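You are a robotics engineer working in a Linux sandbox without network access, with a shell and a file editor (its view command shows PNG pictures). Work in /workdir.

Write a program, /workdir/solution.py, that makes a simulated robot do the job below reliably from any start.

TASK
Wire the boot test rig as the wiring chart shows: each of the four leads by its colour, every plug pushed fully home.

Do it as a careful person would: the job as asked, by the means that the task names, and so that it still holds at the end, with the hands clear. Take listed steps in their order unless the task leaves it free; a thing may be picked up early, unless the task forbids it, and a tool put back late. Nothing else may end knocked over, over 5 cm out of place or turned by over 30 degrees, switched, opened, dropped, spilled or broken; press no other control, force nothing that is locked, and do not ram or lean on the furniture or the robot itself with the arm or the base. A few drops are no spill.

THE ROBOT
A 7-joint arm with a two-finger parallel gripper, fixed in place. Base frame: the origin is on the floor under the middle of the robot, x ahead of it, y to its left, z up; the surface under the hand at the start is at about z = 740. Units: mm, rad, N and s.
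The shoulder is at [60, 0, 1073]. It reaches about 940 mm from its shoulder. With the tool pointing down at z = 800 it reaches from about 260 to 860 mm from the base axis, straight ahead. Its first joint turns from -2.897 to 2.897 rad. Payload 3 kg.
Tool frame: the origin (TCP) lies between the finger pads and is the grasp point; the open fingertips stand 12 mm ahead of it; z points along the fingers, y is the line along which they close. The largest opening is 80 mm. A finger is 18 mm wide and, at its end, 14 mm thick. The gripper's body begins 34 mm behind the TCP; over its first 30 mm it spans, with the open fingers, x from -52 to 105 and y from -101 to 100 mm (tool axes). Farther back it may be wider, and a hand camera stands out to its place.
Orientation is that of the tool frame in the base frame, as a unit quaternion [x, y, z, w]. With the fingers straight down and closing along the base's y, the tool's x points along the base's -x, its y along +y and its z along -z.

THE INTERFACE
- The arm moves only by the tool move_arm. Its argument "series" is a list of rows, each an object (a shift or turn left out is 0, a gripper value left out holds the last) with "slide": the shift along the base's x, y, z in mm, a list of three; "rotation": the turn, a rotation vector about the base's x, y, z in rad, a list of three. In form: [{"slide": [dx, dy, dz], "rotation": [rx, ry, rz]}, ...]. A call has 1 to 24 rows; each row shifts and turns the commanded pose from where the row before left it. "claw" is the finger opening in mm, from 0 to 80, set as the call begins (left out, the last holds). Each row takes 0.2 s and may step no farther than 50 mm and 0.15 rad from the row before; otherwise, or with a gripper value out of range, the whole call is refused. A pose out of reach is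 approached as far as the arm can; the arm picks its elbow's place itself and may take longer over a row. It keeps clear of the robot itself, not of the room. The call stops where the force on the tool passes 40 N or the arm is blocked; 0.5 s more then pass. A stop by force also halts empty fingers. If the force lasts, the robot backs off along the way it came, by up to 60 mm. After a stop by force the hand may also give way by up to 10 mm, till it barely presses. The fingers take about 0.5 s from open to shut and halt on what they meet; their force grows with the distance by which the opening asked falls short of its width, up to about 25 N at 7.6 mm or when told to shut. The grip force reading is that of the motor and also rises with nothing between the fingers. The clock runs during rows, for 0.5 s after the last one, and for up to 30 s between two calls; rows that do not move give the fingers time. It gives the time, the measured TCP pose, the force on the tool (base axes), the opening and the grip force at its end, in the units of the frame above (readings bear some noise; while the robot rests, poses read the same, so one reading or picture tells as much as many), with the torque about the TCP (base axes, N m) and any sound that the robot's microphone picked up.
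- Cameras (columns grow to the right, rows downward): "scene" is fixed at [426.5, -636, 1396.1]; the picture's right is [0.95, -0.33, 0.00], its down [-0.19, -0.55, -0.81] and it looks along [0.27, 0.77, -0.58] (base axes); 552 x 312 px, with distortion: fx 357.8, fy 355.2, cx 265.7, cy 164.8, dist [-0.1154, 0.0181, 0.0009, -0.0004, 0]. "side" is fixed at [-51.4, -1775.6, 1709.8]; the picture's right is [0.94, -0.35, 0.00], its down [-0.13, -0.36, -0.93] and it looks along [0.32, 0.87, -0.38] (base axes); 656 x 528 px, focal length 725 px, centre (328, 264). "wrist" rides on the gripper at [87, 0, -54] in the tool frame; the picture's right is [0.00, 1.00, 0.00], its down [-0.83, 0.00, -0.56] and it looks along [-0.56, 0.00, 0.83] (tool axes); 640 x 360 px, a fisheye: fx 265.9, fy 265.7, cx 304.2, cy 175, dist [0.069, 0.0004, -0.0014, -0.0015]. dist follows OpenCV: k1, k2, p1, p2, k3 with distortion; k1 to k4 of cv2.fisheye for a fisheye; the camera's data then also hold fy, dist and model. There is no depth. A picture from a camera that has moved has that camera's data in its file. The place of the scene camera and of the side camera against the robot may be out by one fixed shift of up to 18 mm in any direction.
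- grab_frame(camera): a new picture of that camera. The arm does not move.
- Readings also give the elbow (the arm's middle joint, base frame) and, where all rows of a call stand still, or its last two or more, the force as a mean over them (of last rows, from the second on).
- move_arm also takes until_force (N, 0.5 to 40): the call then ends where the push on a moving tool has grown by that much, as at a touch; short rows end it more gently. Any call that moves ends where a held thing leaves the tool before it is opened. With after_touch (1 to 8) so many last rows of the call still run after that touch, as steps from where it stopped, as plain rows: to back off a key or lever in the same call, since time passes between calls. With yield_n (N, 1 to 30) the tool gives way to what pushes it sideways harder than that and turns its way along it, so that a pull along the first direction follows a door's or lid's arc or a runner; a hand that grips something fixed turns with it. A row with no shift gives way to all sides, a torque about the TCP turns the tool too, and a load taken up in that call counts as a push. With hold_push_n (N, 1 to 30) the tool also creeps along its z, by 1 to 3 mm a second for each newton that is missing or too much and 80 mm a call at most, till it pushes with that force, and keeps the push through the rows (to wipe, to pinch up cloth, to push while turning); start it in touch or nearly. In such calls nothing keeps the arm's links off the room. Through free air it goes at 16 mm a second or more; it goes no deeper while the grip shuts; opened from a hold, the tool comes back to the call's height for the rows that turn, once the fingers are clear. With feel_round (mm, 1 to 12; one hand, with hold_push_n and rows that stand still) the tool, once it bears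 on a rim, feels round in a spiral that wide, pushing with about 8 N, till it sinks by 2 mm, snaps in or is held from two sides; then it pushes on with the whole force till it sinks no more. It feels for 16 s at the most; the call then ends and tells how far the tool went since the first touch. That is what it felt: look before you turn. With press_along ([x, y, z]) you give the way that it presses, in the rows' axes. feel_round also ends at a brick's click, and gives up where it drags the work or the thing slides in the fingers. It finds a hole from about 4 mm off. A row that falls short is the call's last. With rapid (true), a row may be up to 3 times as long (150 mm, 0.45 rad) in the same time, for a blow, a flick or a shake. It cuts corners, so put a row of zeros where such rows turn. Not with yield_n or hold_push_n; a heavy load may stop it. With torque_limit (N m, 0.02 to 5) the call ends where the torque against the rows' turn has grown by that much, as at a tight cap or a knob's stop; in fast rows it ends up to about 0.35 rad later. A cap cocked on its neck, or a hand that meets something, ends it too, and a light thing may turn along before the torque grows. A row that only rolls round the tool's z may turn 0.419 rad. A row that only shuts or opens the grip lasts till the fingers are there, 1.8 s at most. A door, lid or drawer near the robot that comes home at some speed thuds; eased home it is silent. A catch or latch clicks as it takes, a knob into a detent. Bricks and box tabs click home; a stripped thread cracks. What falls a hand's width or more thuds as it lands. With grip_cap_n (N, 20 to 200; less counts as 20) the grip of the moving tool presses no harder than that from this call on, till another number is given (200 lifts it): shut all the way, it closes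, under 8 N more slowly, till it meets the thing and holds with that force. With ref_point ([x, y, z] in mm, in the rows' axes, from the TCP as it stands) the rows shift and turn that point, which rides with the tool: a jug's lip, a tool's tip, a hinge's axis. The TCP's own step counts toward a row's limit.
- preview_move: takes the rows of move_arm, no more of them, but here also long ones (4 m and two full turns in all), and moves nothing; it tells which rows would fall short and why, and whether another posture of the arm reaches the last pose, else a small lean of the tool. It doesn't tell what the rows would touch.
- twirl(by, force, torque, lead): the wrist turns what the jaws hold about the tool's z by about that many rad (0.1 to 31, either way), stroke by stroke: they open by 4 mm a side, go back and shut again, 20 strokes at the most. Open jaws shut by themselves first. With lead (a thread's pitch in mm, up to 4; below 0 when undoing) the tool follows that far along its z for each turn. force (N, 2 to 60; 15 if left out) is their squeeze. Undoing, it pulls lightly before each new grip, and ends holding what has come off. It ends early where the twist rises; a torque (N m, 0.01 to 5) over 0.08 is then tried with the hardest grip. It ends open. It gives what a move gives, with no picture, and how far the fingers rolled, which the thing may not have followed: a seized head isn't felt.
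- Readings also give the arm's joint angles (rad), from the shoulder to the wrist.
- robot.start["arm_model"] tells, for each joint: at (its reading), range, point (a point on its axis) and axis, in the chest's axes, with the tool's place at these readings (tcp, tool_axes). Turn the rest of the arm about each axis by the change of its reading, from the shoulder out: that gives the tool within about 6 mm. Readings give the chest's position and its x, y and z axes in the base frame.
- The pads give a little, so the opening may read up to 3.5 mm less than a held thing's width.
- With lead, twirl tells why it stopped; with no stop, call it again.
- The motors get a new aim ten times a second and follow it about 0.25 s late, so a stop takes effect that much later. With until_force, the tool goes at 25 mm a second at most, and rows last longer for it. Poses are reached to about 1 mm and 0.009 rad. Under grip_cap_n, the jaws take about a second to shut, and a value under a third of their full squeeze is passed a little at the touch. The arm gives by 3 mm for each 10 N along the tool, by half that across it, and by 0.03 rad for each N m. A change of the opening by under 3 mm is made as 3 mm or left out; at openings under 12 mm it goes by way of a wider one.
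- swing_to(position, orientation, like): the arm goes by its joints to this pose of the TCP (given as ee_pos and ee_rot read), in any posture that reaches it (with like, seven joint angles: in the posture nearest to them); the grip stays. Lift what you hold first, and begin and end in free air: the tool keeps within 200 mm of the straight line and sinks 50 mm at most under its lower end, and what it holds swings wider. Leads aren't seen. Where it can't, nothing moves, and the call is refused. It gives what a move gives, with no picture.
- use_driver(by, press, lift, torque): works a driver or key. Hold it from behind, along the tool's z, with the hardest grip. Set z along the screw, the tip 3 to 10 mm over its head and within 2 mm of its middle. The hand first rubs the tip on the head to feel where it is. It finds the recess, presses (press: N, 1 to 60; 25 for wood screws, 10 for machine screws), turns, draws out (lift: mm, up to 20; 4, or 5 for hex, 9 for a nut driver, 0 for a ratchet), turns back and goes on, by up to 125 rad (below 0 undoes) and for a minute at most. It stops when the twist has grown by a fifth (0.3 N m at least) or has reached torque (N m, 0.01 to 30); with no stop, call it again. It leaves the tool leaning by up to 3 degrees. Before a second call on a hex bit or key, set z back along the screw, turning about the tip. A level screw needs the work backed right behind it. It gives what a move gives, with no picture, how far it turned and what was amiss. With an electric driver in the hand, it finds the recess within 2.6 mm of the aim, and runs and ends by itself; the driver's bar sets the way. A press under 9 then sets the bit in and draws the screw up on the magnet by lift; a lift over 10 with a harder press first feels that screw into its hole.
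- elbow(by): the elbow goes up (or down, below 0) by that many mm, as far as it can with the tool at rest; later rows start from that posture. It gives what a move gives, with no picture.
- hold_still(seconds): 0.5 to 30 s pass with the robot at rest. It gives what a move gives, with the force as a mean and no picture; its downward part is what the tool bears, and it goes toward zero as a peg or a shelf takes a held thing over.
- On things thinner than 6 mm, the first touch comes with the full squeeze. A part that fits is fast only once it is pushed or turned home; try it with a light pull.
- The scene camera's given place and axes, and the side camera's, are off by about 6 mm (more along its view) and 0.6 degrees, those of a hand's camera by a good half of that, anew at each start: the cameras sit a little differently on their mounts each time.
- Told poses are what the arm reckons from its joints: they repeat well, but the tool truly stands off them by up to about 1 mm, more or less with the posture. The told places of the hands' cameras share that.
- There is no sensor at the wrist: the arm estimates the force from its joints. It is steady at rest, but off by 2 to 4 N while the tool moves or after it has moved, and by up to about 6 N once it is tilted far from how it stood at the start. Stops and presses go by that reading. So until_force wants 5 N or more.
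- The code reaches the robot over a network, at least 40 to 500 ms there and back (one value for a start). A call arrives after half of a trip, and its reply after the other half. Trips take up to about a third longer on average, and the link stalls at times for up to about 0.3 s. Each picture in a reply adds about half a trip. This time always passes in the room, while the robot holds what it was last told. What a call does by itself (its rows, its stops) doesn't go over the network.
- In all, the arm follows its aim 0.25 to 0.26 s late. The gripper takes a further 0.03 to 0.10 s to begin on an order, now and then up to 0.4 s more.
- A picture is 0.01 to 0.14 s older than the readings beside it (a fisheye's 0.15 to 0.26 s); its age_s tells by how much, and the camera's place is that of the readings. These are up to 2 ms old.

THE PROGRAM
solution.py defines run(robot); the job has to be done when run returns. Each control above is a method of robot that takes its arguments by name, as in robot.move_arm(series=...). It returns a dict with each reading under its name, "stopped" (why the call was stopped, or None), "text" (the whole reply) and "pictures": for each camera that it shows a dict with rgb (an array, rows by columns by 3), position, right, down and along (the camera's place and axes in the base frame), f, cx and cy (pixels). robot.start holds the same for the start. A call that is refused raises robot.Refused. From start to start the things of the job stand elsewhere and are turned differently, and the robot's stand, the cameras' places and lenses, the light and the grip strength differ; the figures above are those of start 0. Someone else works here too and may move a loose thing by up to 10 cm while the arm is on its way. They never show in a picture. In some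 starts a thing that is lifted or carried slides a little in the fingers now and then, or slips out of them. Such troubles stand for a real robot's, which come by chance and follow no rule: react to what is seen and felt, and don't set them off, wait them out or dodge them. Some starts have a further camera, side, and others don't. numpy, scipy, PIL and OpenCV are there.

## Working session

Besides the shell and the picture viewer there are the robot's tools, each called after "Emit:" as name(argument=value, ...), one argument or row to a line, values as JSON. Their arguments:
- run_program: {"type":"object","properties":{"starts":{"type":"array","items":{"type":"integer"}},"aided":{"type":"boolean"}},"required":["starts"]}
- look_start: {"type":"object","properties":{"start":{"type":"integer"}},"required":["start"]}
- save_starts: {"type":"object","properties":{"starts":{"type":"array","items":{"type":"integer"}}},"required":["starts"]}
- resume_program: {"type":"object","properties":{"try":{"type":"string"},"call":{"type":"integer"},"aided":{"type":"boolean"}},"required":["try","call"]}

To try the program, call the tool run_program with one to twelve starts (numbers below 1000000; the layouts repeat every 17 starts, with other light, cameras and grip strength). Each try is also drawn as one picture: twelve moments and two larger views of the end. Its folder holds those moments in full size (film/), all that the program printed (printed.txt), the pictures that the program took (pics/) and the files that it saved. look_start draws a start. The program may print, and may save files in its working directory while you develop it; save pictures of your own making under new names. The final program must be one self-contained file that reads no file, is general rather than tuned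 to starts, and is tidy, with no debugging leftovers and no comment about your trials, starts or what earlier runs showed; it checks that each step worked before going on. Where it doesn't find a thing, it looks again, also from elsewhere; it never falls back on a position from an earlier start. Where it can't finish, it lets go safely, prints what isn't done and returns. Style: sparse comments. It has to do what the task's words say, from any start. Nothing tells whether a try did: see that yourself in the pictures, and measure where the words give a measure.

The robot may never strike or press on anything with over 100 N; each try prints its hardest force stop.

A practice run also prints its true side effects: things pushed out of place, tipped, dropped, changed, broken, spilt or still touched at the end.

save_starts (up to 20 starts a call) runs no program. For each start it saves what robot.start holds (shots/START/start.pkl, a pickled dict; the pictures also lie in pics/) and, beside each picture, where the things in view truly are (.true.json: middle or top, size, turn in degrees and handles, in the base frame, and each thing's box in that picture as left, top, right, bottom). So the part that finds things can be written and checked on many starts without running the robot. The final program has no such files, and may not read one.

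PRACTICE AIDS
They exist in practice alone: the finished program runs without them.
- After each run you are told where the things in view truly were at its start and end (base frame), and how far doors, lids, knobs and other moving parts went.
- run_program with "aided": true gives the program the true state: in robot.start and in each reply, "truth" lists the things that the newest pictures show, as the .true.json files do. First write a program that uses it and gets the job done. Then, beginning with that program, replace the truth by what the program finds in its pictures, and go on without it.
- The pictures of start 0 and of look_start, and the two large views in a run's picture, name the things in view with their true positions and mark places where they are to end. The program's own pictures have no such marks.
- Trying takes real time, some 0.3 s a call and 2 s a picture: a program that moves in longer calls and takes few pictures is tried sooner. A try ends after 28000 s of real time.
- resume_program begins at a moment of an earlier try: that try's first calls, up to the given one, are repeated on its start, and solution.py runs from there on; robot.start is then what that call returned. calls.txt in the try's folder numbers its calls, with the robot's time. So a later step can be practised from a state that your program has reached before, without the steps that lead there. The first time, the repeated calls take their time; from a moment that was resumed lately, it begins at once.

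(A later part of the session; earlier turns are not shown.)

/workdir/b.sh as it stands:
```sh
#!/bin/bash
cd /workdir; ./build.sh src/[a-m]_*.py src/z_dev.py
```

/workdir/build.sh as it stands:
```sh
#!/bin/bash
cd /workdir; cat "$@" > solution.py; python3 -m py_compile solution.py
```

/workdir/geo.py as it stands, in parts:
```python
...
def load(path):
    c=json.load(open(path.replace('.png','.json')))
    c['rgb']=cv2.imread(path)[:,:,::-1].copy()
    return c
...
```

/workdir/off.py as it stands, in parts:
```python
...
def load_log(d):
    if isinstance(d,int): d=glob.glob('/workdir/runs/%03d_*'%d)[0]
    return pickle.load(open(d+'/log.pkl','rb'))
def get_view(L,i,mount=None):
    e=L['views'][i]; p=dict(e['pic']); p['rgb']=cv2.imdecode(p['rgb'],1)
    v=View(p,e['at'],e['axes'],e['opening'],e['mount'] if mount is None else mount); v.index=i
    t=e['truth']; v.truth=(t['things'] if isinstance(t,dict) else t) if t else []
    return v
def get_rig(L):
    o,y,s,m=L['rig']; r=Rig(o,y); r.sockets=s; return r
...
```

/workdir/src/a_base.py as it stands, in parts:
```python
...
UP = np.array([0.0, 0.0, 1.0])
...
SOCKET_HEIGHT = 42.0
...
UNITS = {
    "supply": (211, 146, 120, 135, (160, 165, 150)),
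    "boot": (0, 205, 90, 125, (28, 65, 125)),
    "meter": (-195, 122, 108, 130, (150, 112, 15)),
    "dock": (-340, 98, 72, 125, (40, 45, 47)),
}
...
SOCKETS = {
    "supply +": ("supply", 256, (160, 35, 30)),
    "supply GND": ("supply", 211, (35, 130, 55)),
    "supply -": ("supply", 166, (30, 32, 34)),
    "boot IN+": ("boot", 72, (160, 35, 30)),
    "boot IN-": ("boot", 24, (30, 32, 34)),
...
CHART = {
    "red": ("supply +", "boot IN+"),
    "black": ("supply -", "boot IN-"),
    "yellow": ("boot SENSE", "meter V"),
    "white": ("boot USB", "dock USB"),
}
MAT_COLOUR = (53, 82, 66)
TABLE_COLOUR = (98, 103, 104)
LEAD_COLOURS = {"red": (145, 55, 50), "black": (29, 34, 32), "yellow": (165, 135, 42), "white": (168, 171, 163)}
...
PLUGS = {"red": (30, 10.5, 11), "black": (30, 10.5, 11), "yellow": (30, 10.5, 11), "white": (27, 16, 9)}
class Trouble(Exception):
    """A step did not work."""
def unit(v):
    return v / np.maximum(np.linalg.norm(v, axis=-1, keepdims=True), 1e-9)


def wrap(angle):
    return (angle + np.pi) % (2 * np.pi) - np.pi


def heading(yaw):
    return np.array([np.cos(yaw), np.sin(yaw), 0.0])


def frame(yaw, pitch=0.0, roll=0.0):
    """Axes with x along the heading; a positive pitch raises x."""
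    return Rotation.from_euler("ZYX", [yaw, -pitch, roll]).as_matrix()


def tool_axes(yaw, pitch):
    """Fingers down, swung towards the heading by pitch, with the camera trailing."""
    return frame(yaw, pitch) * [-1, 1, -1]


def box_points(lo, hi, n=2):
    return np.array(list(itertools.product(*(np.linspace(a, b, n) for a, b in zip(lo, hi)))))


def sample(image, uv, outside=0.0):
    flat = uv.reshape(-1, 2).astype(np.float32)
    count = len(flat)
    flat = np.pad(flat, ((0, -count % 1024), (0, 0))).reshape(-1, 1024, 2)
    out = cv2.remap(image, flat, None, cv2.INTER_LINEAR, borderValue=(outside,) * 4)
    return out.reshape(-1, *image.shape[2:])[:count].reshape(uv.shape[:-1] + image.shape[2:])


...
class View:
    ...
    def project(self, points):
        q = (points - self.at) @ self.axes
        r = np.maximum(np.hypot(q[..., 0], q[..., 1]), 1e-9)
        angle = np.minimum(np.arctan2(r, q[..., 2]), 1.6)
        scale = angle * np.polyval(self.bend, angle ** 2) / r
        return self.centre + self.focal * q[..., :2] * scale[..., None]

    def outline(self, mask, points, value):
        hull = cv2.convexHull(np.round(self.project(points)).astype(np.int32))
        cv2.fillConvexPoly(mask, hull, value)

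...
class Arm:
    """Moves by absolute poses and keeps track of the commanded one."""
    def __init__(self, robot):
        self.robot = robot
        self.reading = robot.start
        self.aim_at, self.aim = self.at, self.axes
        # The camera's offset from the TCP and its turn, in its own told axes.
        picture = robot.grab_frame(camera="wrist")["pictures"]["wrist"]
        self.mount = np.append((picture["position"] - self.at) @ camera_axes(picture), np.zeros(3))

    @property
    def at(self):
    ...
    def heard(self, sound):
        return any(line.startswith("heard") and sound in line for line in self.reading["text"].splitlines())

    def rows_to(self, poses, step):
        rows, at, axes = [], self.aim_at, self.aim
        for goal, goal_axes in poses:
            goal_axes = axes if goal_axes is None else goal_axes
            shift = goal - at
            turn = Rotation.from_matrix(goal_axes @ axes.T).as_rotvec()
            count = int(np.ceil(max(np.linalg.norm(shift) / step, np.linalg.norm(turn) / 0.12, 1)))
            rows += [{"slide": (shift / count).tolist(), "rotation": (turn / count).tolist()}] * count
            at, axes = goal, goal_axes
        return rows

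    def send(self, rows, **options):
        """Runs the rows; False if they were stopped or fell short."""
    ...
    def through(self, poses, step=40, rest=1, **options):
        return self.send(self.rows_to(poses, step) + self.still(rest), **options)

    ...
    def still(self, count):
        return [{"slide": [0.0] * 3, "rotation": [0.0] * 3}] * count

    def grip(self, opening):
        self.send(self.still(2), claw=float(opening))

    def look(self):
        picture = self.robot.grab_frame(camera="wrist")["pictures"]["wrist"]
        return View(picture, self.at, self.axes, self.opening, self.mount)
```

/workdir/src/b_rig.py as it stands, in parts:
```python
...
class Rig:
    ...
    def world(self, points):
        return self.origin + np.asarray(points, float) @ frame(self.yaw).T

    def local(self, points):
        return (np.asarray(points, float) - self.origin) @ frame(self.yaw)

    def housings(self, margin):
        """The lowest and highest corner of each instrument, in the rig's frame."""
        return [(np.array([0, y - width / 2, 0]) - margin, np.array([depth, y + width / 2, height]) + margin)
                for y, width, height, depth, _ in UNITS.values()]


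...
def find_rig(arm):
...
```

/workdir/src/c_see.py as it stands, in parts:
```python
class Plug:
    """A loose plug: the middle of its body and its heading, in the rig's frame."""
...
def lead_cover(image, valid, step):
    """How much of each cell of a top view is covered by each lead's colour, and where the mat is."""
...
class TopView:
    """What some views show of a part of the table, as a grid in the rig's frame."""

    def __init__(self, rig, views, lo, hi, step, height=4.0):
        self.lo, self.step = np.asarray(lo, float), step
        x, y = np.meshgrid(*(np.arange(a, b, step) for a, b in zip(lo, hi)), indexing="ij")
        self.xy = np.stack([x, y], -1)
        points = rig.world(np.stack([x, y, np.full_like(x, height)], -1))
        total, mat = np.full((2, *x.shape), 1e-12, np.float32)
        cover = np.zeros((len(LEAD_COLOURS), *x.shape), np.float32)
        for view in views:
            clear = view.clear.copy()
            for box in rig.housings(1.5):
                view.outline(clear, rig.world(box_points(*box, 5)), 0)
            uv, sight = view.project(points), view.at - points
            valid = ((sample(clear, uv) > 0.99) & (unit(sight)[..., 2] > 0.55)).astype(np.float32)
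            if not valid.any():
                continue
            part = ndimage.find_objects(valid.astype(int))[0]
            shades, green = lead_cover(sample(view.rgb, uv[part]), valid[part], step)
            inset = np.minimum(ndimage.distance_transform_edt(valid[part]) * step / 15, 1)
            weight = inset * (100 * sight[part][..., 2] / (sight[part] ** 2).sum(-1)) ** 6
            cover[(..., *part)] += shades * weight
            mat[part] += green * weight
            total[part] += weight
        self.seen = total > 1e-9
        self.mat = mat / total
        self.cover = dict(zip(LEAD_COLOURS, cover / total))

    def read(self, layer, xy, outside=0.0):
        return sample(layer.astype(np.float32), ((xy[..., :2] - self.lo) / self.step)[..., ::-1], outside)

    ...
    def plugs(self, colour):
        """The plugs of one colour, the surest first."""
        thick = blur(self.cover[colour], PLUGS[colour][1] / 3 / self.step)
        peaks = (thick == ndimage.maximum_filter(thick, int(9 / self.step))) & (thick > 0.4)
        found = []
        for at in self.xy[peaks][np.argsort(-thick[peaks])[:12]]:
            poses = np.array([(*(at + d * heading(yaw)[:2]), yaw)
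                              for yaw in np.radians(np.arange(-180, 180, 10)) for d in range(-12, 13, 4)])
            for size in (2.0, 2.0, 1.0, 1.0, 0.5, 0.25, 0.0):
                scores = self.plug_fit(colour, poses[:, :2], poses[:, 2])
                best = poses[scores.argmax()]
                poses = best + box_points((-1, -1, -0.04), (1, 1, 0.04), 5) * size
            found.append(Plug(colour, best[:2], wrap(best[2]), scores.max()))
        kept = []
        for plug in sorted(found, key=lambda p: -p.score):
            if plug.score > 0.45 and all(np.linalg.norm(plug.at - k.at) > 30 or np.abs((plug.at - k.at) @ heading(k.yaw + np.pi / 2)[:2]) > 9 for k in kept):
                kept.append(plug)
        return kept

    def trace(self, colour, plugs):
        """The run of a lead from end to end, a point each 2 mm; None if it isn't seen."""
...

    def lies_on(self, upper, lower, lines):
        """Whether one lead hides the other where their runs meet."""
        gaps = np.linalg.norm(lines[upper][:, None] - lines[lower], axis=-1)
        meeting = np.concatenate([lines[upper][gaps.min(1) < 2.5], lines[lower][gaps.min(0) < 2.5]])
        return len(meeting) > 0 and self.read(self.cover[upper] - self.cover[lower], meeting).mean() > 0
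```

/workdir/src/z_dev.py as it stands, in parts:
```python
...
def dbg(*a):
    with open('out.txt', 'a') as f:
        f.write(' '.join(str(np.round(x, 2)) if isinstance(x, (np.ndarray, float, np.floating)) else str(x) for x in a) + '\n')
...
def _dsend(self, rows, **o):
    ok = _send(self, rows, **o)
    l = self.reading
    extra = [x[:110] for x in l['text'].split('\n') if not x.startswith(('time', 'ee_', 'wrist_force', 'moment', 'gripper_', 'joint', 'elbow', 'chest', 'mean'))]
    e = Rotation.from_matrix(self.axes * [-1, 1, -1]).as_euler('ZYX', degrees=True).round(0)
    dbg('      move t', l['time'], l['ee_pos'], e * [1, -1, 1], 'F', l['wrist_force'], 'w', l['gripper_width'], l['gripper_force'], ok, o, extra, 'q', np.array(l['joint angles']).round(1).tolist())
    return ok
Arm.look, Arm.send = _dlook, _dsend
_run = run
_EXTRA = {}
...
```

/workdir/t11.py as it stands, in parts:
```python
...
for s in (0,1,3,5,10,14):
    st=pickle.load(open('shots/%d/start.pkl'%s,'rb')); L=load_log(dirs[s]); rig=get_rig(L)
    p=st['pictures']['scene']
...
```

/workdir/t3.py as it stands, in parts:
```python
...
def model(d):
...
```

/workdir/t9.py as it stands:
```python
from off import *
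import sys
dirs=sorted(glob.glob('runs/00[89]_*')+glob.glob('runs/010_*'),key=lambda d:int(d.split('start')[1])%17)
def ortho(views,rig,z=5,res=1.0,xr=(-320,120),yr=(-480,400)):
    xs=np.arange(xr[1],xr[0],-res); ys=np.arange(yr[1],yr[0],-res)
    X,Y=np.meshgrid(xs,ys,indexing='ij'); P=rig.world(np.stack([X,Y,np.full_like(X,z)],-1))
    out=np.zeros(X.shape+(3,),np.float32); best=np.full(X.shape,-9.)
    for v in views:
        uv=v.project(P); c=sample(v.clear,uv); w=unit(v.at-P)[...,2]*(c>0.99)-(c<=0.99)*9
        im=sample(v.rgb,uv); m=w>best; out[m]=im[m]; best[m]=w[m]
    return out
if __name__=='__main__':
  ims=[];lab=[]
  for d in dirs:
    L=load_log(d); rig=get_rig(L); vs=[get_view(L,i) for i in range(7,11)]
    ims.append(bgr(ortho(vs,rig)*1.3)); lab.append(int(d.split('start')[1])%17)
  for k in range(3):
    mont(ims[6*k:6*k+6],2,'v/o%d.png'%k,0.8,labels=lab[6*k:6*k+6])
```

```bash
cd /workdir && python3 - <<'E'
import pickle,numpy as np
for s in range(0,17,3):
    st=pickle.load(open('shots/%d/start.pkl'%s,'rb'))
    print(s,st['chest position'],st['ee_pos'],st['arm_model']['point'][0],np.round(st['joint angles'],2),np.round(st['arm_model']['range'][6],2))
print(st.keys())
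s=open('src/a_base.py').read()
s=s.replace('''MAT_COLOUR = ''','''# Each lead's length between the middles of its plugs.
LENGTHS = {"red": 366, "black": 350, "yellow": 390, "white": 441}
MAT_COLOUR = ''')
s=s.replace('''        self.aim_at, self.aim = self.at, self.axes
        # The camera''','''        self.aim_at, self.aim = self.at, self.axes
        self.start_pose = self.at, self.axes
        self.model = {key: np.array(robot.start["arm_model"][key], float) for key in ("at", "range", "point", "axis")}
        self.model["point"] = robot.start["chest position"] + self.model["point"] @ robot.start["chest axes"]
        self.model["axis"] = self.model["axis"] @ robot.start["chest axes"]
        # The camera''')
s=s.replace('''    def rows_to(self''','''    def posture(self, at, axes):
        """Joint angles that reach a pose with the elbow up, or None."""
        def errors(joints):
            place, turned = self.start_pose
            turns = Rotation.from_rotvec(self.model["axis"] * (joints - self.model["at"])[:, None]).as_matrix()
            for point, turn in zip(self.model["point"][::-1], turns[::-1]):
                place, turned = point + turn @ (place - point), turn @ turned
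            return np.concatenate([place - at, 200 * (turned - axes).ravel(), joints[2:3]])

        lo, hi = (self.model["range"] + [0.08, -0.08]).T
        lo[2:4], hi[2] = (-0.4, 0.75), 0.4
        bearing = np.arctan2(*(at - self.model["point"][0])[1::-1])
        guess = [bearing, 0.4, 0, 2.0, 0, 0.8, bearing - np.arctan2(-axes[1, 0], -axes[0, 0])]
        fit = least_squares(errors, np.clip(guess, lo + 0.01, hi - 0.01), bounds=(lo, hi), max_nfev=40)
        return fit.x if np.abs(fit.fun).max() < 1 else None

    def swing(self, at, axes):
        """Goes by the joints, which also keeps the elbow from drifting; False if it can't."""
        like = self.posture(at, axes)
        if like is None:
            return False
        try:
            self.reading = self.robot.swing_to(position=at.tolist(), like=like.tolist(),
                                               orientation=Rotation.from_matrix(axes).as_quat().tolist())
        except self.robot.Refused:
            return False
        self.aim_at, self.aim = (self.at, self.axes) if self.reading["stopped"] else (at, axes)
        return not self.reading["stopped"]

    def rows_to(self''')
open('src/a_base.py','w').write(s)

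s=open('src/c_see.py').read()
a=s.index("    def __init__(self, rig, views, lo, hi, step"); b=s.index("    def read(self")
s=s[:a]+'''    def __init__(self, rig, lo, hi, step, height=4.0):
        self.rig, self.lo, self.step = rig, np.asarray(lo, float), step
        x, y = np.meshgrid(*(np.arange(a, b, step) for a, b in zip(lo, hi)), indexing="ij")
        self.xy = np.stack([x, y], -1)
        self.points = rig.world(np.stack([x, y, np.full_like(x, height)], -1)).astype(np.float32)
        self.sums = np.zeros((len(LEAD_COLOURS) + 2, *x.shape), np.float32)
        self.blend()

    def blend(self):
        self.seen = self.sums[0] > 1e-9
        self.mat, *cover = self.sums[1:] / (self.sums[0] + 1e-12)
        self.cover = dict(zip(LEAD_COLOURS, cover))

    def add(self, view):
        clear = view.clear.copy()
        for box in self.rig.housings(1.5):
            view.outline(clear, self.rig.world(box_points(*box, 5)), 0)
        sight = view.at - self.points
        steep = unit(sight)[..., 2] > 0.6
        for part in ndimage.find_objects(steep.astype(int)):
            uv, sight = view.project(self.points[part]), sight[part]
            valid = ((sample(clear, uv) > 0.99) & steep[part]).astype(np.float32)
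            cover, mat = lead_cover(sample(view.rgb, uv), valid, self.step)
            inset = np.minimum(ndimage.distance_transform_edt(valid) * self.step / 15, 1)
            weight = inset * (100 * sight[..., 2] / (sight ** 2).sum(-1)) ** 6
            self.sums[(..., *part)] += np.array([np.ones_like(mat), mat, *cover]) * weight
        self.blend()
        return self

'''+s[b:]
s=s.replace('''            found.append(Plug(colour, best[:2], wrap(best[2]), scores.max()))
''','''            # A bend in the cable goes on ahead; a plug ends there.
            ahead = best[:2] + 32 * np.array([heading(best[2] + a)[:2] for a in np.linspace(-1.3, 1.3, 40)])
            score = scores.max() - 0.18 * self.read(self.cover[colour], ahead).max()
            found.append(Plug(colour, best[:2], wrap(best[2]), score))
''')
s=s.replace("plug.score > 0.45","plug.score > 0.4")
a=s.index("    def lies_on")
s=s[:a]+'''
class Lead:
    """A lead with one or two loose ends, as a top view shows it."""

    def __init__(self, top, colour, ends):
        self.top, self.colour = top, colour
        found = top.plugs(colour)[:4]
        shortest = LENGTHS[colour] - 30 if ends == 2 else 130
        for self.plugs in itertools.combinations(found, ends):
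            self.line = top.trace(colour, self.plugs)
            self.whole = self.line is not None and shortest < 2 * len(self.line) < LENGTHS[colour] + 70 - 20 * ends
            if self.whole:
                return
        self.plugs = [p for p in found[:1] if p.score > 0.5]
        self.line, self.whole = top.trace(colour, self.plugs), False

    def is_under(self, other):
        """Whether the other colour hides this lead somewhere along its run."""
        return (self.top.read(self.top.cover[other] - self.top.cover[self.colour], self.line) > 0.35).any()

    def left_to_right(self):
        """The two plugs in the order that leaves no twist in the loop."""
        way = np.diff(self.line[::4], axis=0)
        first, last = self.plugs
        angles = np.unwrap([first.yaw + np.pi, *np.arctan2(way[:, 1], way[:, 0]), last.yaw])
        return self.plugs if angles[-1] - angles[0] + first.yaw - last.yaw > 0 else self.plugs[::-1]
'''
open('src/c_see.py','w').write(s)
s=open('src/z_dev.py').read()
s=s.replace("Arm.look, Arm.send = _dlook, _dsend","""_swing = Arm.swing
def _dswing(self, at, axes):
    ok = _swing(self, at, axes)
    dbg('      swing t', self.reading['time'], self.reading['ee_pos'], ok, 'q', np.array(self.reading['joint angles']).round(1).tolist())
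    return ok
Arm.look, Arm.send, Arm.swing = _dlook, _dsend, _dswing""")
s=s.replace("'mean'))]","'mean', 'stops so'))]").replace("ok, o, extra","ok, {k: v for k, v in o.items() if k != 'press_along'}, extra").replace("x[:110]","x[:75]")
open('src/z_dev.py','w').write(s)
E
cat > src/d_hand.py <<'E'
# A plug is held with the hand leaning back, which keeps the gripper's body off the panels.
LEAN = np.radians(30)
# How far the TCP is behind the front of a held plug's body, and above its axis.
GRIP_BACK, GRIP_ABOVE = 24.5, 11.0
HIGH = 185.0


def tip_drop(pitch):
    """How far the fingertips reach below the TCP."""
    return 12 * np.cos(pitch) + 9 * abs(np.sin(pitch))


def grip_spot(plug):
    return plug.at + (PLUGS[plug.colour][0] / 2 - GRIP_BACK) * heading(plug.yaw)[:2]


def hand_points(opening):
    gap = opening / 2
    boxes = [((-22, -101, -64), (22, 101, -34)), ((-32, -101, -110), (32, 101, -64)),
             ((-53, -40, -90), (-30, 40, -47)), ((30, -24, -105), (108, 24, -52))]
    for side in (1, -1):
        boxes += [((-9, side * gap, -9), (9, side * (gap + 14), 12)),
                  ((-12, side * gap, -36), (12, side * (gap + 30), -9))]
    return np.concatenate([box_points(lo, hi, 9) for lo, hi in boxes])


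class Hand:
    """The arm's moves at the rig. Places are in the rig's frame."""

    def __init__(self, arm, rig):
        self.arm, self.rig = arm, rig
        self.ahead = heading(rig.yaw)
        self.seated = set()

    @property
    def at(self):
        return self.rig.local(self.arm.at)

    def pose(self, at, yaw, pitch):
        return self.rig.world(at), tool_axes(self.rig.yaw + yaw, pitch)

    def room(self, at, axes, opening):
        """The gap between the hand and the instruments with their seated plugs."""
        points = self.rig.local(at + hand_points(opening) @ axes.T)
        boxes = self.rig.housings(0)
        for name in self.seated:
            y = SOCKETS[name][1]
            boxes.append((np.array([-55, y - 9, 30]), np.array([0, y + 9, SOCKET_HEIGHT + 6])))
        return min(np.linalg.norm(np.maximum(np.maximum(lo - points, points - hi), 0), axis=1).min()
                   for lo, hi in boxes)

    def fits(self, at, yaw, pitch, opening, margin=5):
        pose = self.pose(at, yaw, pitch)
        return self.room(*pose, opening) > margin and self.arm.posture(*pose) is not None

    def travel(self, at, yaw, pitch, floor, opening=None):
        """Up, across and down, at the lowest height from floor on that clears the instruments."""
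        arm = self.arm
        goal, axes = self.pose(at, yaw, pitch)
        turn = Rotation.from_matrix(axes @ arm.aim.T).as_rotvec()
        for height in (floor, max(floor, 110), max(floor, 160)):
            ends = [np.array([*p[:2], max(p[2], self.rig.origin[2] + height)]) for p in (arm.aim_at, goal)]
            if all(self.room(ends[0] + t * (ends[1] - ends[0]), Rotation.from_rotvec(t * turn).as_matrix() @ arm.aim,
                             max(arm.opening, opening or 0)) > 5 for t in np.linspace(0, 1, 12)):
                break
        options = {} if opening is None else {"claw": float(opening)}
        if not arm.through([(ends[0], None), (ends[1], axes), (goal, None)], **options):
            raise Trouble("a move was stopped or fell short")

    def hover(self, at, yaw, pitch, opening):
        """Takes the empty hand to a pose by way of the free air over the instruments."""
        arm = self.arm
        if self.at[2] < HIGH - 10 and not arm.shift((HIGH - self.at[2]) * UP, step=48, rest=0):
            raise Trouble("the hand could not rise")
        there = arm.swing(*self.pose((*at[:2], max(at[2], HIGH)), yaw, pitch)) and at[2] >= HIGH
        if not there or abs(arm.opening - opening) > 2:
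            self.travel(at, yaw, pitch, 0, opening)

    def look_at(self, xy, height):
        """A picture from about straight above a spot, or from further back if that can't be."""
        for pitch in np.radians([-12, -4, 4, 12, -20, 20]):
            camera = np.array([xy[0] - height * np.tan(pitch + np.radians(22)), xy[1], height])
            at = camera - tool_axes(0, pitch) @ [87, 0, -54]
            if self.fits(at, 0.0, pitch, 80, 10):
                self.hover(at, 0.0, pitch, 80)
                return self.arm.look()
        if np.hypot(*xy) < 50:
            raise Trouble("no place to look from")
        return self.look_at(0.85 * np.asarray(xy), height)

    def pinch(self, xy, yaw, pitch, opening):
        """Lowers the fingertips until they touch the table, lifts them a little and shuts them."""
        arm, drop = self.arm, tip_drop(pitch)
        self.travel((*xy, drop + 8), yaw, pitch, 70, opening)
        arm.shift(-16 * UP, step=2, until_force=6.0)
        dbg("   touch", self.at[2] - drop)
        if not -5 < self.at[2] - drop < 2.5:
            raise Trouble("the fingers did not come down on the table")
        arm.shift(UP, rest=0)
        arm.grip(0)

    def holds(self, colour):
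        return abs(self.arm.opening - PLUGS[colour][1] + 0.7) < 1.8

    def tow(self, xy, yaw, goal, goal_yaw, lift):
        """Takes a cable between the fingertips and draws it to another place."""
        self.hover((*xy, 70), yaw, 0.0, 18)
        self.pinch(xy, yaw, 0.0, 18)
        try:
            if not 0.8 < self.arm.opening < 5.5:
                raise Trouble("the cable was missed")
            at, axes = self.pose((*goal, tip_drop(0) + 2), goal_yaw, 0.0)
            self.arm.through([(self.arm.aim_at + lift * UP, None), (at + lift * UP, axes), (at, None)], step=25)
        finally:
            self.arm.grip(18)

    def take(self, plug):
        opening = PLUGS[plug.colour][1] + 10
        self.pinch(grip_spot(plug), plug.yaw, LEAN, opening)
        if not self.holds(plug.colour):
            self.arm.grip(opening)
            raise Trouble(f"the {plug.colour} plug was missed")

    def lay(self, plug):
        """Puts the held plug down as given."""
        try:
            self.travel((*grip_spot(plug), tip_drop(LEAN) + 3), plug.yaw, LEAN, 70)
        finally:
            self.arm.grip(PLUGS[plug.colour][1] + 10)

    def mouth(self, colour, socket):
        """The hand's place and lean at which a held plug's tip meets its socket."""
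        tall = UNITS[SOCKETS[socket][0]][2] > 110
        extra = np.radians(3 * tall)
        tip = frame(0, extra) @ [GRIP_BACK + PLUGS[colour][2], 0, -GRIP_ABOVE]
        return self.rig.local(self.rig.sockets[socket]) - tip, LEAN + extra

    def push(self):
        """Pushes the held plug straight ahead; True if it snaps home."""
        self.arm.shift(36 * self.ahead, step=2, until_force=21.0)
        return self.arm.heard("snap")

    def insert(self, colour, socket):
        """Carries the held plug to its socket and pushes it home; it stays in the hand if that fails."""
        arm = self.arm
        mouth, lean = self.mouth(colour, socket)
        self.travel(mouth - [12, 0, 0], 0.0, lean, 72)
        if not self.holds(colour):
            raise Trouble(f"the {colour} plug slipped from the fingers")
        snapped = self.push()
        dbg("   INSERT", colour, socket, snapped, self.at - mouth)
        if not snapped and self.holds(colour):
            arm.shift(-5 * self.ahead, step=2.5)
            arm.send(arm.still(3), hold_push_n=26.0, feel_round=6.0, press_along=self.ahead.tolist())
            snapped = arm.heard("snap")
            dbg("   FEEL", colour, socket, snapped, self.at - mouth)
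        if not snapped:
            arm.shift(-25 * self.ahead, step=8)
            raise Trouble(f"the {colour} plug did not go into {socket}")
        self.seated.add(socket)
        self.leave(colour)

    def leave(self, colour):
        arm = self.arm
        arm.grip(PLUGS[colour][1] + 12)
        arm.through([(arm.aim_at + 25 * UP - 6 * self.ahead, None),
                     (arm.aim_at + (HIGH - self.at[2]) * UP - 45 * self.ahead, None)], rest=0)


E
cat > src/e_job.py <<'E'
# How far a wired lead's loop stands out from the panels, with room to spare.
LOOP_DEPTH = 150.0
STATIONS = [(-150, -430), (-150, -200), (-150, 20), (-150, 260), (-320, 260), (-320, -70), (-320, -400)]


def clutter(top, xy, yaw, inner, outer, ignore=None):
    """Whether anything lies where the two fingers would come down."""
    u, v = np.meshgrid(np.arange(-11, 15, 2.0), np.arange(inner, outer, 1.5))
    spots = np.stack([np.append(u, u), np.append(v, -v)], -1) @ frame(yaw)[:2, :2].T + xy
    return (sum(top.read(layer, spots) for name, layer in top.cover.items() if name != ignore) > 0.6).sum() > 2


class Job:
    """Chooses and makes one step after another, each from fresh pictures."""

    def __init__(self, hand):
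        self.hand = hand
        self.leads = {}
        self.expected = {}

    def open_sockets(self, colour):
        return [name for name in CHART[colour] if name not in self.hand.seated]

    def observe(self, colours):
        """Looks where the leads are expected, and then all over until each is seen whole."""
        top = TopView(self.hand.rig, (-470, -640), (110, 500), 1.0)
        stations, self.leads = list(STATIONS), {}
        while missing := [c for c in colours if c not in self.leads or not self.leads[c].whole]:
            hints = [c for c in missing if c in self.expected]
            if hints:
                spot = self.expected.pop(min(hints, key=lambda c: abs(self.expected[c][1] - self.hand.at[1])))
            elif stations:
                spot = stations.pop(np.linalg.norm(stations - self.hand.at[:2], axis=1).argmin())
            else:
                break
            top.add(self.hand.look_at(spot, 260))
            self.leads = {c: Lead(top, c, len(self.open_sockets(c))) for c in colours}
            for colour, lead in self.leads.items():
                # From far to one side the picture is too coarse to go by.
                lead.whole = lead.whole and top.read(top.sums[0], lead.line).min() > 1.2e-4
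        self.leads = {c: lead for c, lead in self.leads.items() if lead.line is not None}
        for colour, lead in self.leads.items():
            self.expected[colour] = (lead.line.min(0) + lead.line.max(0)) / 2 - [15, 0]

    def in_the_way(self, colour, lead):
        """How far a lead has to go back to be clear of that colour's loop."""
        left, right = (SOCKETS[name][1] for name in CHART[colour])
        x, y = lead.line.T
        return max(np.max(x[(y < left + 45) & (y > right - 45)], initial=-1e3) + 26 + LOOP_DEPTH, 0)

    def can_take(self, top, plug, ignore=None):
        width, spot = PLUGS[plug.colour][1], grip_spot(plug)
        return (not clutter(top, spot, plug.yaw, width / 2 + 3.5, width / 2 + 19, ignore)
                and self.hand.fits((*spot, tip_drop(LEAN)), plug.yaw, LEAN, width + 10, 4))

    def cable_grips(self, lead, order):
        """The points of a lead where the fingers have room, each with the hand's heading."""
        for i in order:
            xy, way = lead.line[i], lead.line[i + 4] - lead.line[i - 4]
            yaw = wrap(2 * np.arctan2(way[1], way[0]) - 0.6) / 2 + 0.3
            level = np.ptp(lead.top.read(lead.top.mat, xy + np.outer([-22, 0, 22], heading(yaw + np.pi / 2)[:2]))) < 0.7
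            if level and not clutter(lead.top, xy, yaw, 7, 24) and self.hand.fits((*xy, 12), yaw, 0.0, 18):
                yield xy, yaw

    def pull_back(self, lead, by):
        """Draws a loose lead away from the panels by the middle of its cable."""
        count = len(lead.line)
        for xy, yaw in self.cable_grips(lead, sorted(range(22, count - 22, 3), key=lambda i: abs(i - count / 2))):
            for share, side in itertools.product((1, 0.8, 0.6), (0, -50, 50, -100, 100)):
                shift = np.array([share * max(-by, -440 - xy[0]), side])
                if shift[0] < -25 and self.hand.fits((*(xy + shift), 14), yaw, 0.0, 18):
                    dbg("   PULL", lead.colour, xy, np.degrees(yaw), by, shift)
                    self.expected[lead.colour] += shift
                    return self.hand.tow(xy, yaw, xy + shift, yaw, 5)
        raise Trouble(f"no room to pull the {lead.colour} lead back")

    def free_places(self, lead, plug):
        """Places nearby where a plug could lie and be taken from, the handiest first."""
        others = [p for p in lead.plugs if p is not plug]
        anchors = [p.at - 60 * heading(p.yaw)[:2] for p in others]
        anchors += [np.array([-75, SOCKETS[n][1]]) for n in CHART[lead.colour] if n in self.hand.seated]
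        options = []
        for x, y, yaw in itertools.product(range(-270, -80, 20), range(-460, 380, 20), np.radians(range(-60, 61, 30))):
            tail = np.array([x, y]) - 60 * heading(yaw)[:2]
            if all(70 < np.linalg.norm(tail - a) < LENGTHS[lead.colour] - 165 for a in anchors):
                cost = np.linalg.norm(plug.at - (x, y)) + 30 * abs(yaw) + 30 * abs(yaw - plug.yaw)
                options.append((cost + 2 * max(x + 170, 0), x, y, yaw))
        rest = ndimage.maximum_filter(sum(c for name, c in lead.top.cover.items() if name != lead.colour) > 0.6, 15)
        for _, x, y, yaw in sorted(options):
            place = Plug(lead.colour, (x, y), yaw, 0)
            bed = place.at + np.linspace(-40, 30, 15)[:, None] * heading(yaw)[:2]
            if (np.linalg.norm(place.at - plug.at) > 30 and not lead.top.read(rest, bed).any()
                    and self.can_take(lead.top, place, lead.colour)):
                yield place

    def shift_plug(self, lead, plug):
        """Moves a plug that can't be taken to a better place, by the cable behind it."""
        order = range(22, min(len(lead.line) - 5, 60), 3)
        if plug is not lead.plugs[0]:
            order = [len(lead.line) - 1 - i for i in order]
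        for xy, yaw in itertools.islice(self.cable_grips(lead, order), 3):
            for place in itertools.islice(self.free_places(lead, plug), 20):
                turn = place.yaw - plug.yaw
                goal = place.at + frame(turn)[:2, :2] @ (xy - plug.at)
                for start in (yaw, yaw - np.pi * np.sign(yaw)):
                    if (abs(start + turn) < 3 and self.hand.fits((*xy, 12), start, 0.0, 18)
                            and self.hand.fits((*goal, 14), start + turn, 0.0, 18)):
                        dbg("   SHIFT", lead.colour, xy, np.degrees(start), place.at, np.degrees(place.yaw))
                        return self.hand.tow(xy, start, goal, start + turn, 20)
        raise Trouble(f"no room to move the {lead.colour} plug")

    def next_lead(self):
        """A lead that lies on top, those in the middle of the mat first."""
        def rank(lead):
            others = [o for o in self.leads.values() if o is not lead]
            return (sum(lead.is_under(o.colour) for o in others), lead.colour in ("black", "yellow"),
                    sum(self.in_the_way(lead.colour, o) > 0 for o in others))
        return min(self.leads.values(), key=rank)

    def first_end(self, lead):
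        """The plug, with its socket, whose move disturbs the other end least."""
        plugs, sockets = lead.left_to_right(), CHART[lead.colour]

        def rank(i):
            other = plugs[1 - i]
            spread = (SOCKETS[sockets[i]][1] - other.at[1]) * (1, -1)[i]
            return max(55 - spread, 0), other.at[0] > -80, spread
        first = min((0, 1), key=rank)
        return plugs[first], sockets[first], plugs[1 - first]

    def plug_in(self, lead, plug, socket):
        top = TopView(self.hand.rig, plug.at - 75, plug.at + 75, 0.5).add(self.hand.look_at(plug.at, 165))
        found = [p for p in top.plugs(lead.colour) if np.linalg.norm(p.at - plug.at) < 12]
        if not found or abs(wrap(found[0].yaw - plug.yaw)) > 0.4:
            raise Trouble(f"the {lead.colour} plug is no longer where it was seen")
        if not self.can_take(top, found[0]):
            return self.shift_plug(lead, plug)
        dbg("   TAKE", lead.colour, found[0].at, np.degrees(found[0].yaw), found[0].score, "to", socket)
        self.hand.take(found[0])
        self.expected[lead.colour] = (self.expected[lead.colour] + [-150, SOCKETS[socket][1]]) / 2
        try:
            self.hand.insert(lead.colour, socket)
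        except Trouble:
            if self.hand.arm.opening > 1:
                self.hand.lay(next(self.free_places(lead, plug), plug))
            raise

    def step(self):
        loose = [c for c in CHART if self.open_sockets(c)]
        begun = [c for c in loose if len(self.open_sockets(c)) == 1]
        self.observe(begun or loose)
        dbg("STATE t", self.hand.arm.reading["time"], len(self.hand.seated), {c: ([(p.at.round().tolist(), round(np.degrees(p.yaw)), round(float(p.score), 2)) for p in l.plugs], 2 * len(l.line), bool(l.whole)) for c, l in self.leads.items()})
        if not self.leads:
            raise Trouble("no loose lead is seen")
        lead = self.next_lead()
        if begun:
            if not lead.plugs:
                return self.pull_back(lead, 50)
            plug, socket = lead.plugs[0], self.open_sockets(lead.colour)[0]
            return self.plug_in(lead, plug, socket) if self.can_take(lead.top, plug) else self.shift_plug(lead, plug)
        for other in self.leads.values():
            if other is not lead and self.in_the_way(lead.colour, other) > 0:
                return self.pull_back(other, self.in_the_way(lead.colour, other) + 35)
        covered = max((self.in_the_way(c, lead) for c in CHART if c not in loose), default=0)
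        if covered > 25:
            return self.pull_back(lead, covered + 30)
        if not lead.whole:
            return self.pull_back(lead, max(lead.line[:, 0].max() + 120, 60))
        plug, socket, other = self.first_end(lead)
        stuck = [p for p in (plug, other) if not self.can_take(lead.top, p)]
        if other.at[0] > -80 or any(p.at[0] > -100 for p in stuck):
            return self.pull_back(lead, max(p.at[0] for p in lead.plugs) + 135)
        if plug in stuck:
            return self.shift_plug(lead, plug)
        self.plug_in(lead, plug, socket)


def run(robot):
    arm = Arm(robot)
    rig = find_rig(arm)
    _EXTRA['rig'] = (rig.origin, rig.yaw, rig.sockets, arm.mount)
    job = Job(Hand(arm, rig))
    troubles = 0
    for _ in range(22):
        if len(job.hand.seated) == 8 or troubles > 3:
            break
        try:
            job.step()
        except Trouble as trouble:
            troubles += 1
            dbg("   TROUBLE", trouble)
    for y in (211, 24, -130, -280):
        job.hand.hover((-30, y, 150), 0, np.radians(-4), 80)
        arm.look()
    print(len(job.hand.seated), troubles)
E
./b.sh
cat > t15.py <<'E'
from t9 import *
class R: 
    start=pickle.load(open('shots/1/start.pkl','rb'))
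    def grab_frame(s,camera): return s.start
arm=Arm(R())
for n,d in enumerate(dirs):
    L=load_log(d); rig=get_rig(L); t0=time.time()
    T=TopView(rig,(-470,-640),(110,500),1.)
    for i in range(7,11): T.add(get_view(L,i))
    t1=time.time()
    job=Job(Hand(arm,rig)); job.leads={c:Lead(T,c,2) for c in CHART}; t2=time.time()
    s=''
    for c,l in job.leads.items():
        s+=' %s %s %d %s under%s take%s'%(c,l.whole,2*len(l.line),'%.0e'%T.read(T.sums[0],l.line).min(),[o[0] for o in CHART if o!=c and l.is_under(o)],[int(job.can_take(T,p)) for p in l.plugs])
        if l.whole: a,b=l.left_to_right(); s+='' if a.at[1]>b.at[1] else ' SWAP'
    print(n,'%.1f %.1f %.1f'%(t1-t0,t2-t1,time.time()-t2),job.next_lead().colour,s)
E
python3 t15.py
```

```text
0 [-0.1, -0.0, 1073.1] [403.7, -76.5, 1060.9] [60.0, 0.0, 0.0] [-0.19 -0.61 -0.03  2.68 -0.02  1.07 -0.21] [-3.65  2.08]
3 [0.1, 0.1, 1073.1] [366.1, -170.1, 1114.8] [60.0, 0.0, 0.0] [-0.47 -0.66 -0.03  2.57 -0.02  1.23 -0.49] [-3.65  2.08]
6 [-0.2, 0.0, 1073.1] [419.1, -244.6, 1041.2] [60.0, 0.0, 0.0] [ 0.21 -0.43 -0.77  2.47 -0.35  1.01 -0.32] [-3.65  2.08]
9 [0.0, 0.1, 1073.0] [456.1, 47.9, 1100.1] [60.0, 0.0, 0.0] [ 0.1  -0.48  0.02  2.48  0.01  1.14  0.11] [-3.65  2.08]
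12 [-0.1, -0.0, 1073.0] [537.0, 75.7, 1031.0] [60.0, 0.0, 0.0] [ 0.16 -0.14  0.    2.35  0.    0.94  0.16] [-3.65  2.08]
15 [0.1, 0.1, 1072.9] [489.1, 184.1, 1053.2] [60.0, 0.0, 0.0] [ 0.38 -0.22  0.02  2.36  0.    1.    0.4 ] [-3.65  2.08]
dict_keys(['stopped', 'text', 'time', 'ee_pos', 'ee_rot', 'wrist_force', 'moment', 'gripper_width', 'gripper_force', 'joint angles', 'elbow', 'chest position', 'chest axes', 'pictures', 'arm_model'])
0 1.8 0.4 0.1 white  red True 366 7e-04 under['b', 'w'] take[1, 1] black True 352 4e-04 under[] take[1, 1] yellow False 332 3e-05 under[] take[0] white True 436 2e-04 under[] take[0, 1]
1 1.6 0.6 0.2 white  red True 366 6e-04 under['w'] take[1, 1] black True 346 1e-03 under[] take[1, 1] yellow True 390 5e-04 under[] take[1, 1] white True 440 1e-03 under[] take[1, 1]
2 1.6 0.7 0.2 white  red True 364 1e-03 under['w'] take[1, 1] black True 348 7e-04 under[] take[1, 1] yellow True 394 2e-04 under[] take[1, 1] white True 442 2e-05 under[] take[1, 1]
3 1.6 0.4 0.2 red  red True 366 8e-04 under[] take[1, 1] black True 352 1e-04 under[] take[1, 1] yellow True 388 5e-04 under[] take[1, 1] white True 440 3e-04 under['r'] take[1, 0]
4 1.7 0.5 0.1 black  red True 368 7e-04 under['w'] take[1, 1] black True 348 6e-04 under[] take[1, 1] yellow True 388 4e-04 under[] take[0, 1] white True 442 1e-03 under['y'] take[1, 1]
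5 1.7 0.5 0.2 red  red True 364 9e-04 under[] take[1, 1] black True 350 2e-04 under[] take[1, 1] yellow True 378 0e+00 under['b'] take[0, 1] white True 442 8e-04 under['y'] take[1, 1]
6 1.8 0.5 0.1 white  red True 364 1e-03 under['w'] take[1, 1] black True 350 0e+00 under[] take[1, 0] yellow True 392 5e-04 under[] take[1, 1] white True 438 1e-05 under[] take[1, 1]
7 1.7 0.7 0.1 red  red True 368 6e-04 under[] take[1, 1] black True 342 3e-05 under[] take[1, 1] yellow True 390 4e-04 under[] take[0, 0] white True 442 5e-04 under['r'] take[1, 1]
8 1.6 0.5 0.2 red  red True 366 1e-03 under[] take[1, 0] black True 350 1e-03 under[] take[1, 1] yellow True 388 9e-04 under[] take[1, 1] white True 442 6e-04 under['r', 'y'] take[1, 1]
9 1.6 0.5 0.1 red  red True 368 4e-04 under[] take[1, 1] black True 348 8e-04 under[] take[1, 1] yellow True 394 3e-05 under[] take[0, 0] white True 442 2e-03 under['r'] take[1, 1]
10 1.6 0.6 0.1 white  red True 362 1e-03 under['b'] take[0, 1] black True 350 5e-04 under[] take[1, 1] yellow True 384 0e+00 under[] take[1, 1] white True 442 7e-04 under[] take[1, 1]
11 1.6 0.7 0.2 red  red True 364 2e-03 under[] take[1, 0] black True 346 9e-04 under[] take[1, 1] yellow True 390 7e-04 under[] take[1, 1] white True 442 5e-04 under['r'] take[0, 1]
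12 1.6 0.5 0.1 red  red True 368 5e-04 under[] take[1, 1] black True 352 3e-04 under['r'] take[1, 0] yellow True 390 5e-04 under[] take[1, 1] white True 440 5e-04 under[] take[1, 1]
13 1.8 0.8 0.1 white  red True 368 4e-04 under['b', 'w'] take[1, 1] black True 340 0e+00 under[] take[1, 1] yellow True 390 1e-03 under[] take[1, 1] white True 438 3e-04 under[] take[1, 0]
14 1.8 0.8 0.2 white  red True 370 5e-04 under['w'] take[1, 1] black True 350 1e-03 under[] take[1, 1] yellow True 384 1e-05 under[] take[1, 0] white True 440 9e-04 under[] take[1, 1]
15 1.6 0.5 0.2 red  red True 368 5e-04 under[] take[1, 1] black True 350 1e-03 under[] take[1, 1] yellow True 390 1e-04 under[] take[1, 1] white True 440 1e-03 under[] take[1, 0]
16 1.9 0.8 0.2 red  red True 364 1e-03 under[] take[1, 1] black True 348 1e-03 under[] take[1, 1] yellow True 390 9e-04 under[] take[1, 1] white True 442 1e-03 under['r'] take[1, 1]
```

```bash
cd /workdir && python3 - <<'E'
s=open('src/c_see.py').read()
s=s.replace('''        """Whether the other colour hides this lead somewhere along its run."""
        return (self.top.read(self.top.cover[other] - self.top.cover[self.colour], self.line) > 0.35).any()
''','''        """Whether the other lead hides this one where their runs meet."""
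        meeting = np.linalg.norm(self.line[:, None] - other.line, axis=-1).min(1) < 5
        hidden = self.top.read(self.top.cover[other.colour] - self.top.cover[self.colour], self.line) > 0.3
        return (meeting & hidden).any()
''')
open('src/c_see.py','w').write(s)
s=open('src/e_job.py').read()
s=s.replace("lead.is_under(o.colour)","lead.is_under(o)").replace("top.read(top.sums[0], lead.line).min() > 1.2e-4","np.percentile(top.read(top.sums[0], lead.line), 15) > 1e-4")
open('src/e_job.py','w').write(s)
E
./b.sh
cat > st.sh <<'E'
#!/bin/bash
# brief log of runs: st.sh 013 [full]
for d in /workdir/runs/$1*; do echo "== $d"; if [ -n "$2" ]; then grep -v 'look \|move t\|swing t\|touch ' $d/out.txt | cut -c1-${2}; else grep 'TROUBLE\|FEEL\|SHIFT\|Error\|^real\|False \[\|CHECK' $d/out.txt | grep -v 'move t'| cut -c1-160; fi; done
E
chmod +x st.sh
```

```text
(no output)
```

Emit:
run_program(
  starts=[0,1,4,9],
  aided=true,
)

```text
start 0: the program ran to its end; ended at 214 s after 137 calls; force stops 0; side effects: none; picture: runs/013_start0/film.png
truly, at the start (base frame, mm): red lead middle [618.0, 177.0, 744.0]; red plug middle [727.0, 216.0, 747.0], turned -104.0 degrees; red plug middle [695.0, 90.0, 747.0], turned -104.0 degrees; black lead middle [644.0, 306.0, 744.0]; black plug middle [720.0, 383.0, 747.0], turned -75.0 degrees; black plug middle [748.0, 277.0, 747.0], turned -75.0 degrees; yellow lead middle [708.0, -152.0, 744.0]; yellow plug middle [838.0, -121.0, 747.0], turned -119.0 degrees; yellow plug middle [765.0, -249.0, 747.0], turned -119.0 degrees; white lead middle [570.0, 2.0, 744.0]; white plug middle [619.0, 135.0, 747.0], turned -65.0 degrees; white plug middle [705.0, -45.0, 746.0], turned -65.0 degrees
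truly, at the end (base frame, mm): red lead middle [506.0, 170.0, 743.0]; red plug middle [600.0, 234.0, 747.0], turned -90.0 degrees; red plug middle [599.0, 139.0, 747.0], turned -65.0 degrees; black lead middle [644.0, 306.0, 744.0]; black plug middle [720.0, 383.0, 747.0], turned -75.0 degrees; black plug middle [748.0, 277.0, 747.0], turned -75.0 degrees; yellow lead middle [442.0, -148.0, 743.0]; yellow plug middle [571.0, -109.0, 747.0], turned -112.0 degrees; yellow plug middle [510.0, -222.0, 745.0], turned -106.0 degrees; white lead middle [615.0, -66.0, 755.0]; white plug middle [530.0, 126.0, 746.0], turned 15.0 degrees; white plug middle [765.0, -185.0, 783.0], turned -90.0 degrees; stock carton middle [993.0, -423.0, 785.0], turned 0.0 degrees; stock carton middle [995.0, -420.0, 755.0], turned -2.0 degrees
1 4

start 1: the program ran to its end; ended at 461 s after 215 calls; force stops 0; side effects: none; picture: runs/013_start1/film.png
truly, at the start (base frame, mm): red lead middle [558.0, 347.0, 744.0]; red plug middle [668.0, 384.0, 747.0], turned -106.0 degrees; red plug middle [633.0, 259.0, 747.0], turned -106.0 degrees; black lead middle [524.0, 501.0, 744.0]; black plug middle [622.0, 547.0, 747.0], turned -96.0 degrees; black plug middle [611.0, 437.0, 747.0], turned -96.0 degrees; yellow lead middle [580.0, -28.0, 744.0]; yellow plug middle [661.0, 65.0, 747.0], turned -78.0 degrees; yellow plug middle [693.0, -81.0, 747.0], turned -78.0 degrees; white lead middle [504.0, 236.0, 744.0]; white plug middle [613.0, 327.0, 746.0], turned -95.0 degrees; white plug middle [597.0, 128.0, 746.0], turned -95.0 degrees
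truly, at the end (base frame, mm): red lead middle [628.0, 419.0, 768.0]; red plug middle [717.0, 510.0, 784.0], turned -90.0 degrees; red plug middle [717.0, 327.0, 784.0], turned -91.0 degrees; black lead middle [627.0, 350.0, 770.0]; black plug middle [717.0, 420.0, 784.0], turned -91.0 degrees; black plug middle [717.0, 279.0, 784.0], turned -90.0 degrees; yellow lead middle [420.0, -90.0, 743.0]; yellow plug middle [479.0, 15.0, 745.0], turned -61.0 degrees; yellow plug middle [523.0, -80.0, 747.0], turned -45.0 degrees; white lead middle [628.0, 49.0, 764.0]; white plug middle [715.0, 183.0, 784.0], turned -90.0 degrees; white plug middle [715.0, -85.0, 784.0], turned -90.0 degrees; stock carton middle [943.0, -323.0, 785.0], turned 0.0 degrees; stock carton middle [945.0, -320.0, 755.0], turned -2.0 degrees
6 4

start 4: the program ran to its end; ended at 305 s after 186 calls; force stops 2, the hardest at 40 N; side effects: none; picture: runs/013_start4/film.png
truly, at the start (base frame, mm): red lead middle [567.0, 255.0, 744.0]; red plug middle [670.0, 310.0, 747.0], turned -96.0 degrees; red plug middle [656.0, 181.0, 747.0], turned -96.0 degrees; black lead middle [574.0, 462.0, 744.0]; black plug middle [683.0, 460.0, 747.0], turned -121.0 degrees; black plug middle [626.0, 366.0, 747.0], turned -121.0 degrees; yellow lead middle [579.0, -2.0, 745.0]; yellow plug middle [641.0, 106.0, 747.0], turned -66.0 degrees; yellow plug middle [699.0, -31.0, 747.0], turned -66.0 degrees; white lead middle [549.0, 123.0, 745.0]; white plug middle [649.0, 226.0, 746.0], turned -88.0 degrees; white plug middle [653.0, 26.0, 746.0], turned -88.0 degrees
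truly, at the end (base frame, mm): red lead middle [415.0, 256.0, 743.0]; red plug middle [522.0, 307.0, 747.0], turned -98.0 degrees; red plug middle [500.0, 189.0, 747.0], turned -90.0 degrees; black lead middle [627.0, 349.0, 769.0]; black plug middle [717.0, 420.0, 784.0], turned -90.0 degrees; black plug middle [717.0, 279.0, 784.0], turned -90.0 degrees; yellow lead middle [626.0, 132.0, 765.0]; yellow plug middle [717.0, 231.0, 784.0], turned -91.0 degrees; yellow plug middle [717.0, 33.0, 784.0], turned -90.0 degrees; white lead middle [401.0, 122.0, 743.0]; white plug middle [526.0, 199.0, 746.0], turned -94.0 degrees; white plug middle [482.0, 34.0, 744.0], turned -87.0 degrees; stock carton middle [943.0, -323.0, 785.0], turned 0.0 degrees; stock carton middle [945.0, -320.0, 755.0], turned -2.0 degrees
4 4

start 9: the program ran to its end; ended at 249 s after 154 calls; force stops 0; side effects: none; picture: runs/013_start9/film.png
truly, at the start (base frame, mm): red lead middle [592.0, 199.0, 745.0]; red plug middle [670.0, 285.0, 747.0], turned -76.0 degrees; red plug middle [701.0, 159.0, 747.0], turned -76.0 degrees; black lead middle [554.0, 491.0, 744.0]; black plug middle [634.0, 565.0, 747.0], turned -77.0 degrees; black plug middle [658.0, 457.0, 747.0], turned -77.0 degrees; yellow lead middle [668.0, -203.0, 744.0]; yellow plug middle [706.0, -85.0, 747.0], turned -55.0 degrees; yellow plug middle [792.0, -208.0, 747.0], turned -55.0 degrees; white lead middle [528.0, 132.0, 744.0]; white plug middle [626.0, 235.0, 746.0], turned -88.0 degrees; white plug middle [633.0, 35.0, 746.0], turned -88.0 degrees
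truly, at the end (base frame, mm): red lead middle [563.0, 498.0, 757.0]; red plug middle [717.0, 510.0, 784.0], turned -90.0 degrees; red plug middle [544.0, 389.0, 748.0], turned -134.0 degrees; black lead middle [425.0, 485.0, 743.0]; black plug middle [509.0, 535.0, 747.0], turned -92.0 degrees; black plug middle [527.0, 449.0, 747.0], turned -81.0 degrees; yellow lead middle [668.0, -203.0, 744.0]; yellow plug middle [706.0, -85.0, 747.0], turned -55.0 degrees; yellow plug middle [792.0, -208.0, 747.0], turned -55.0 degrees; white lead middle [528.0, 132.0, 744.0]; white plug middle [626.0, 236.0, 746.0], turned -92.0 degrees; white plug middle [633.0, 35.0, 746.0], turned -88.0 degrees; stock carton middle [943.0, -323.0, 785.0], turned 0.0 degrees; stock carton middle [945.0, -320.0, 755.0], turned -2.0 degrees
1 4
```

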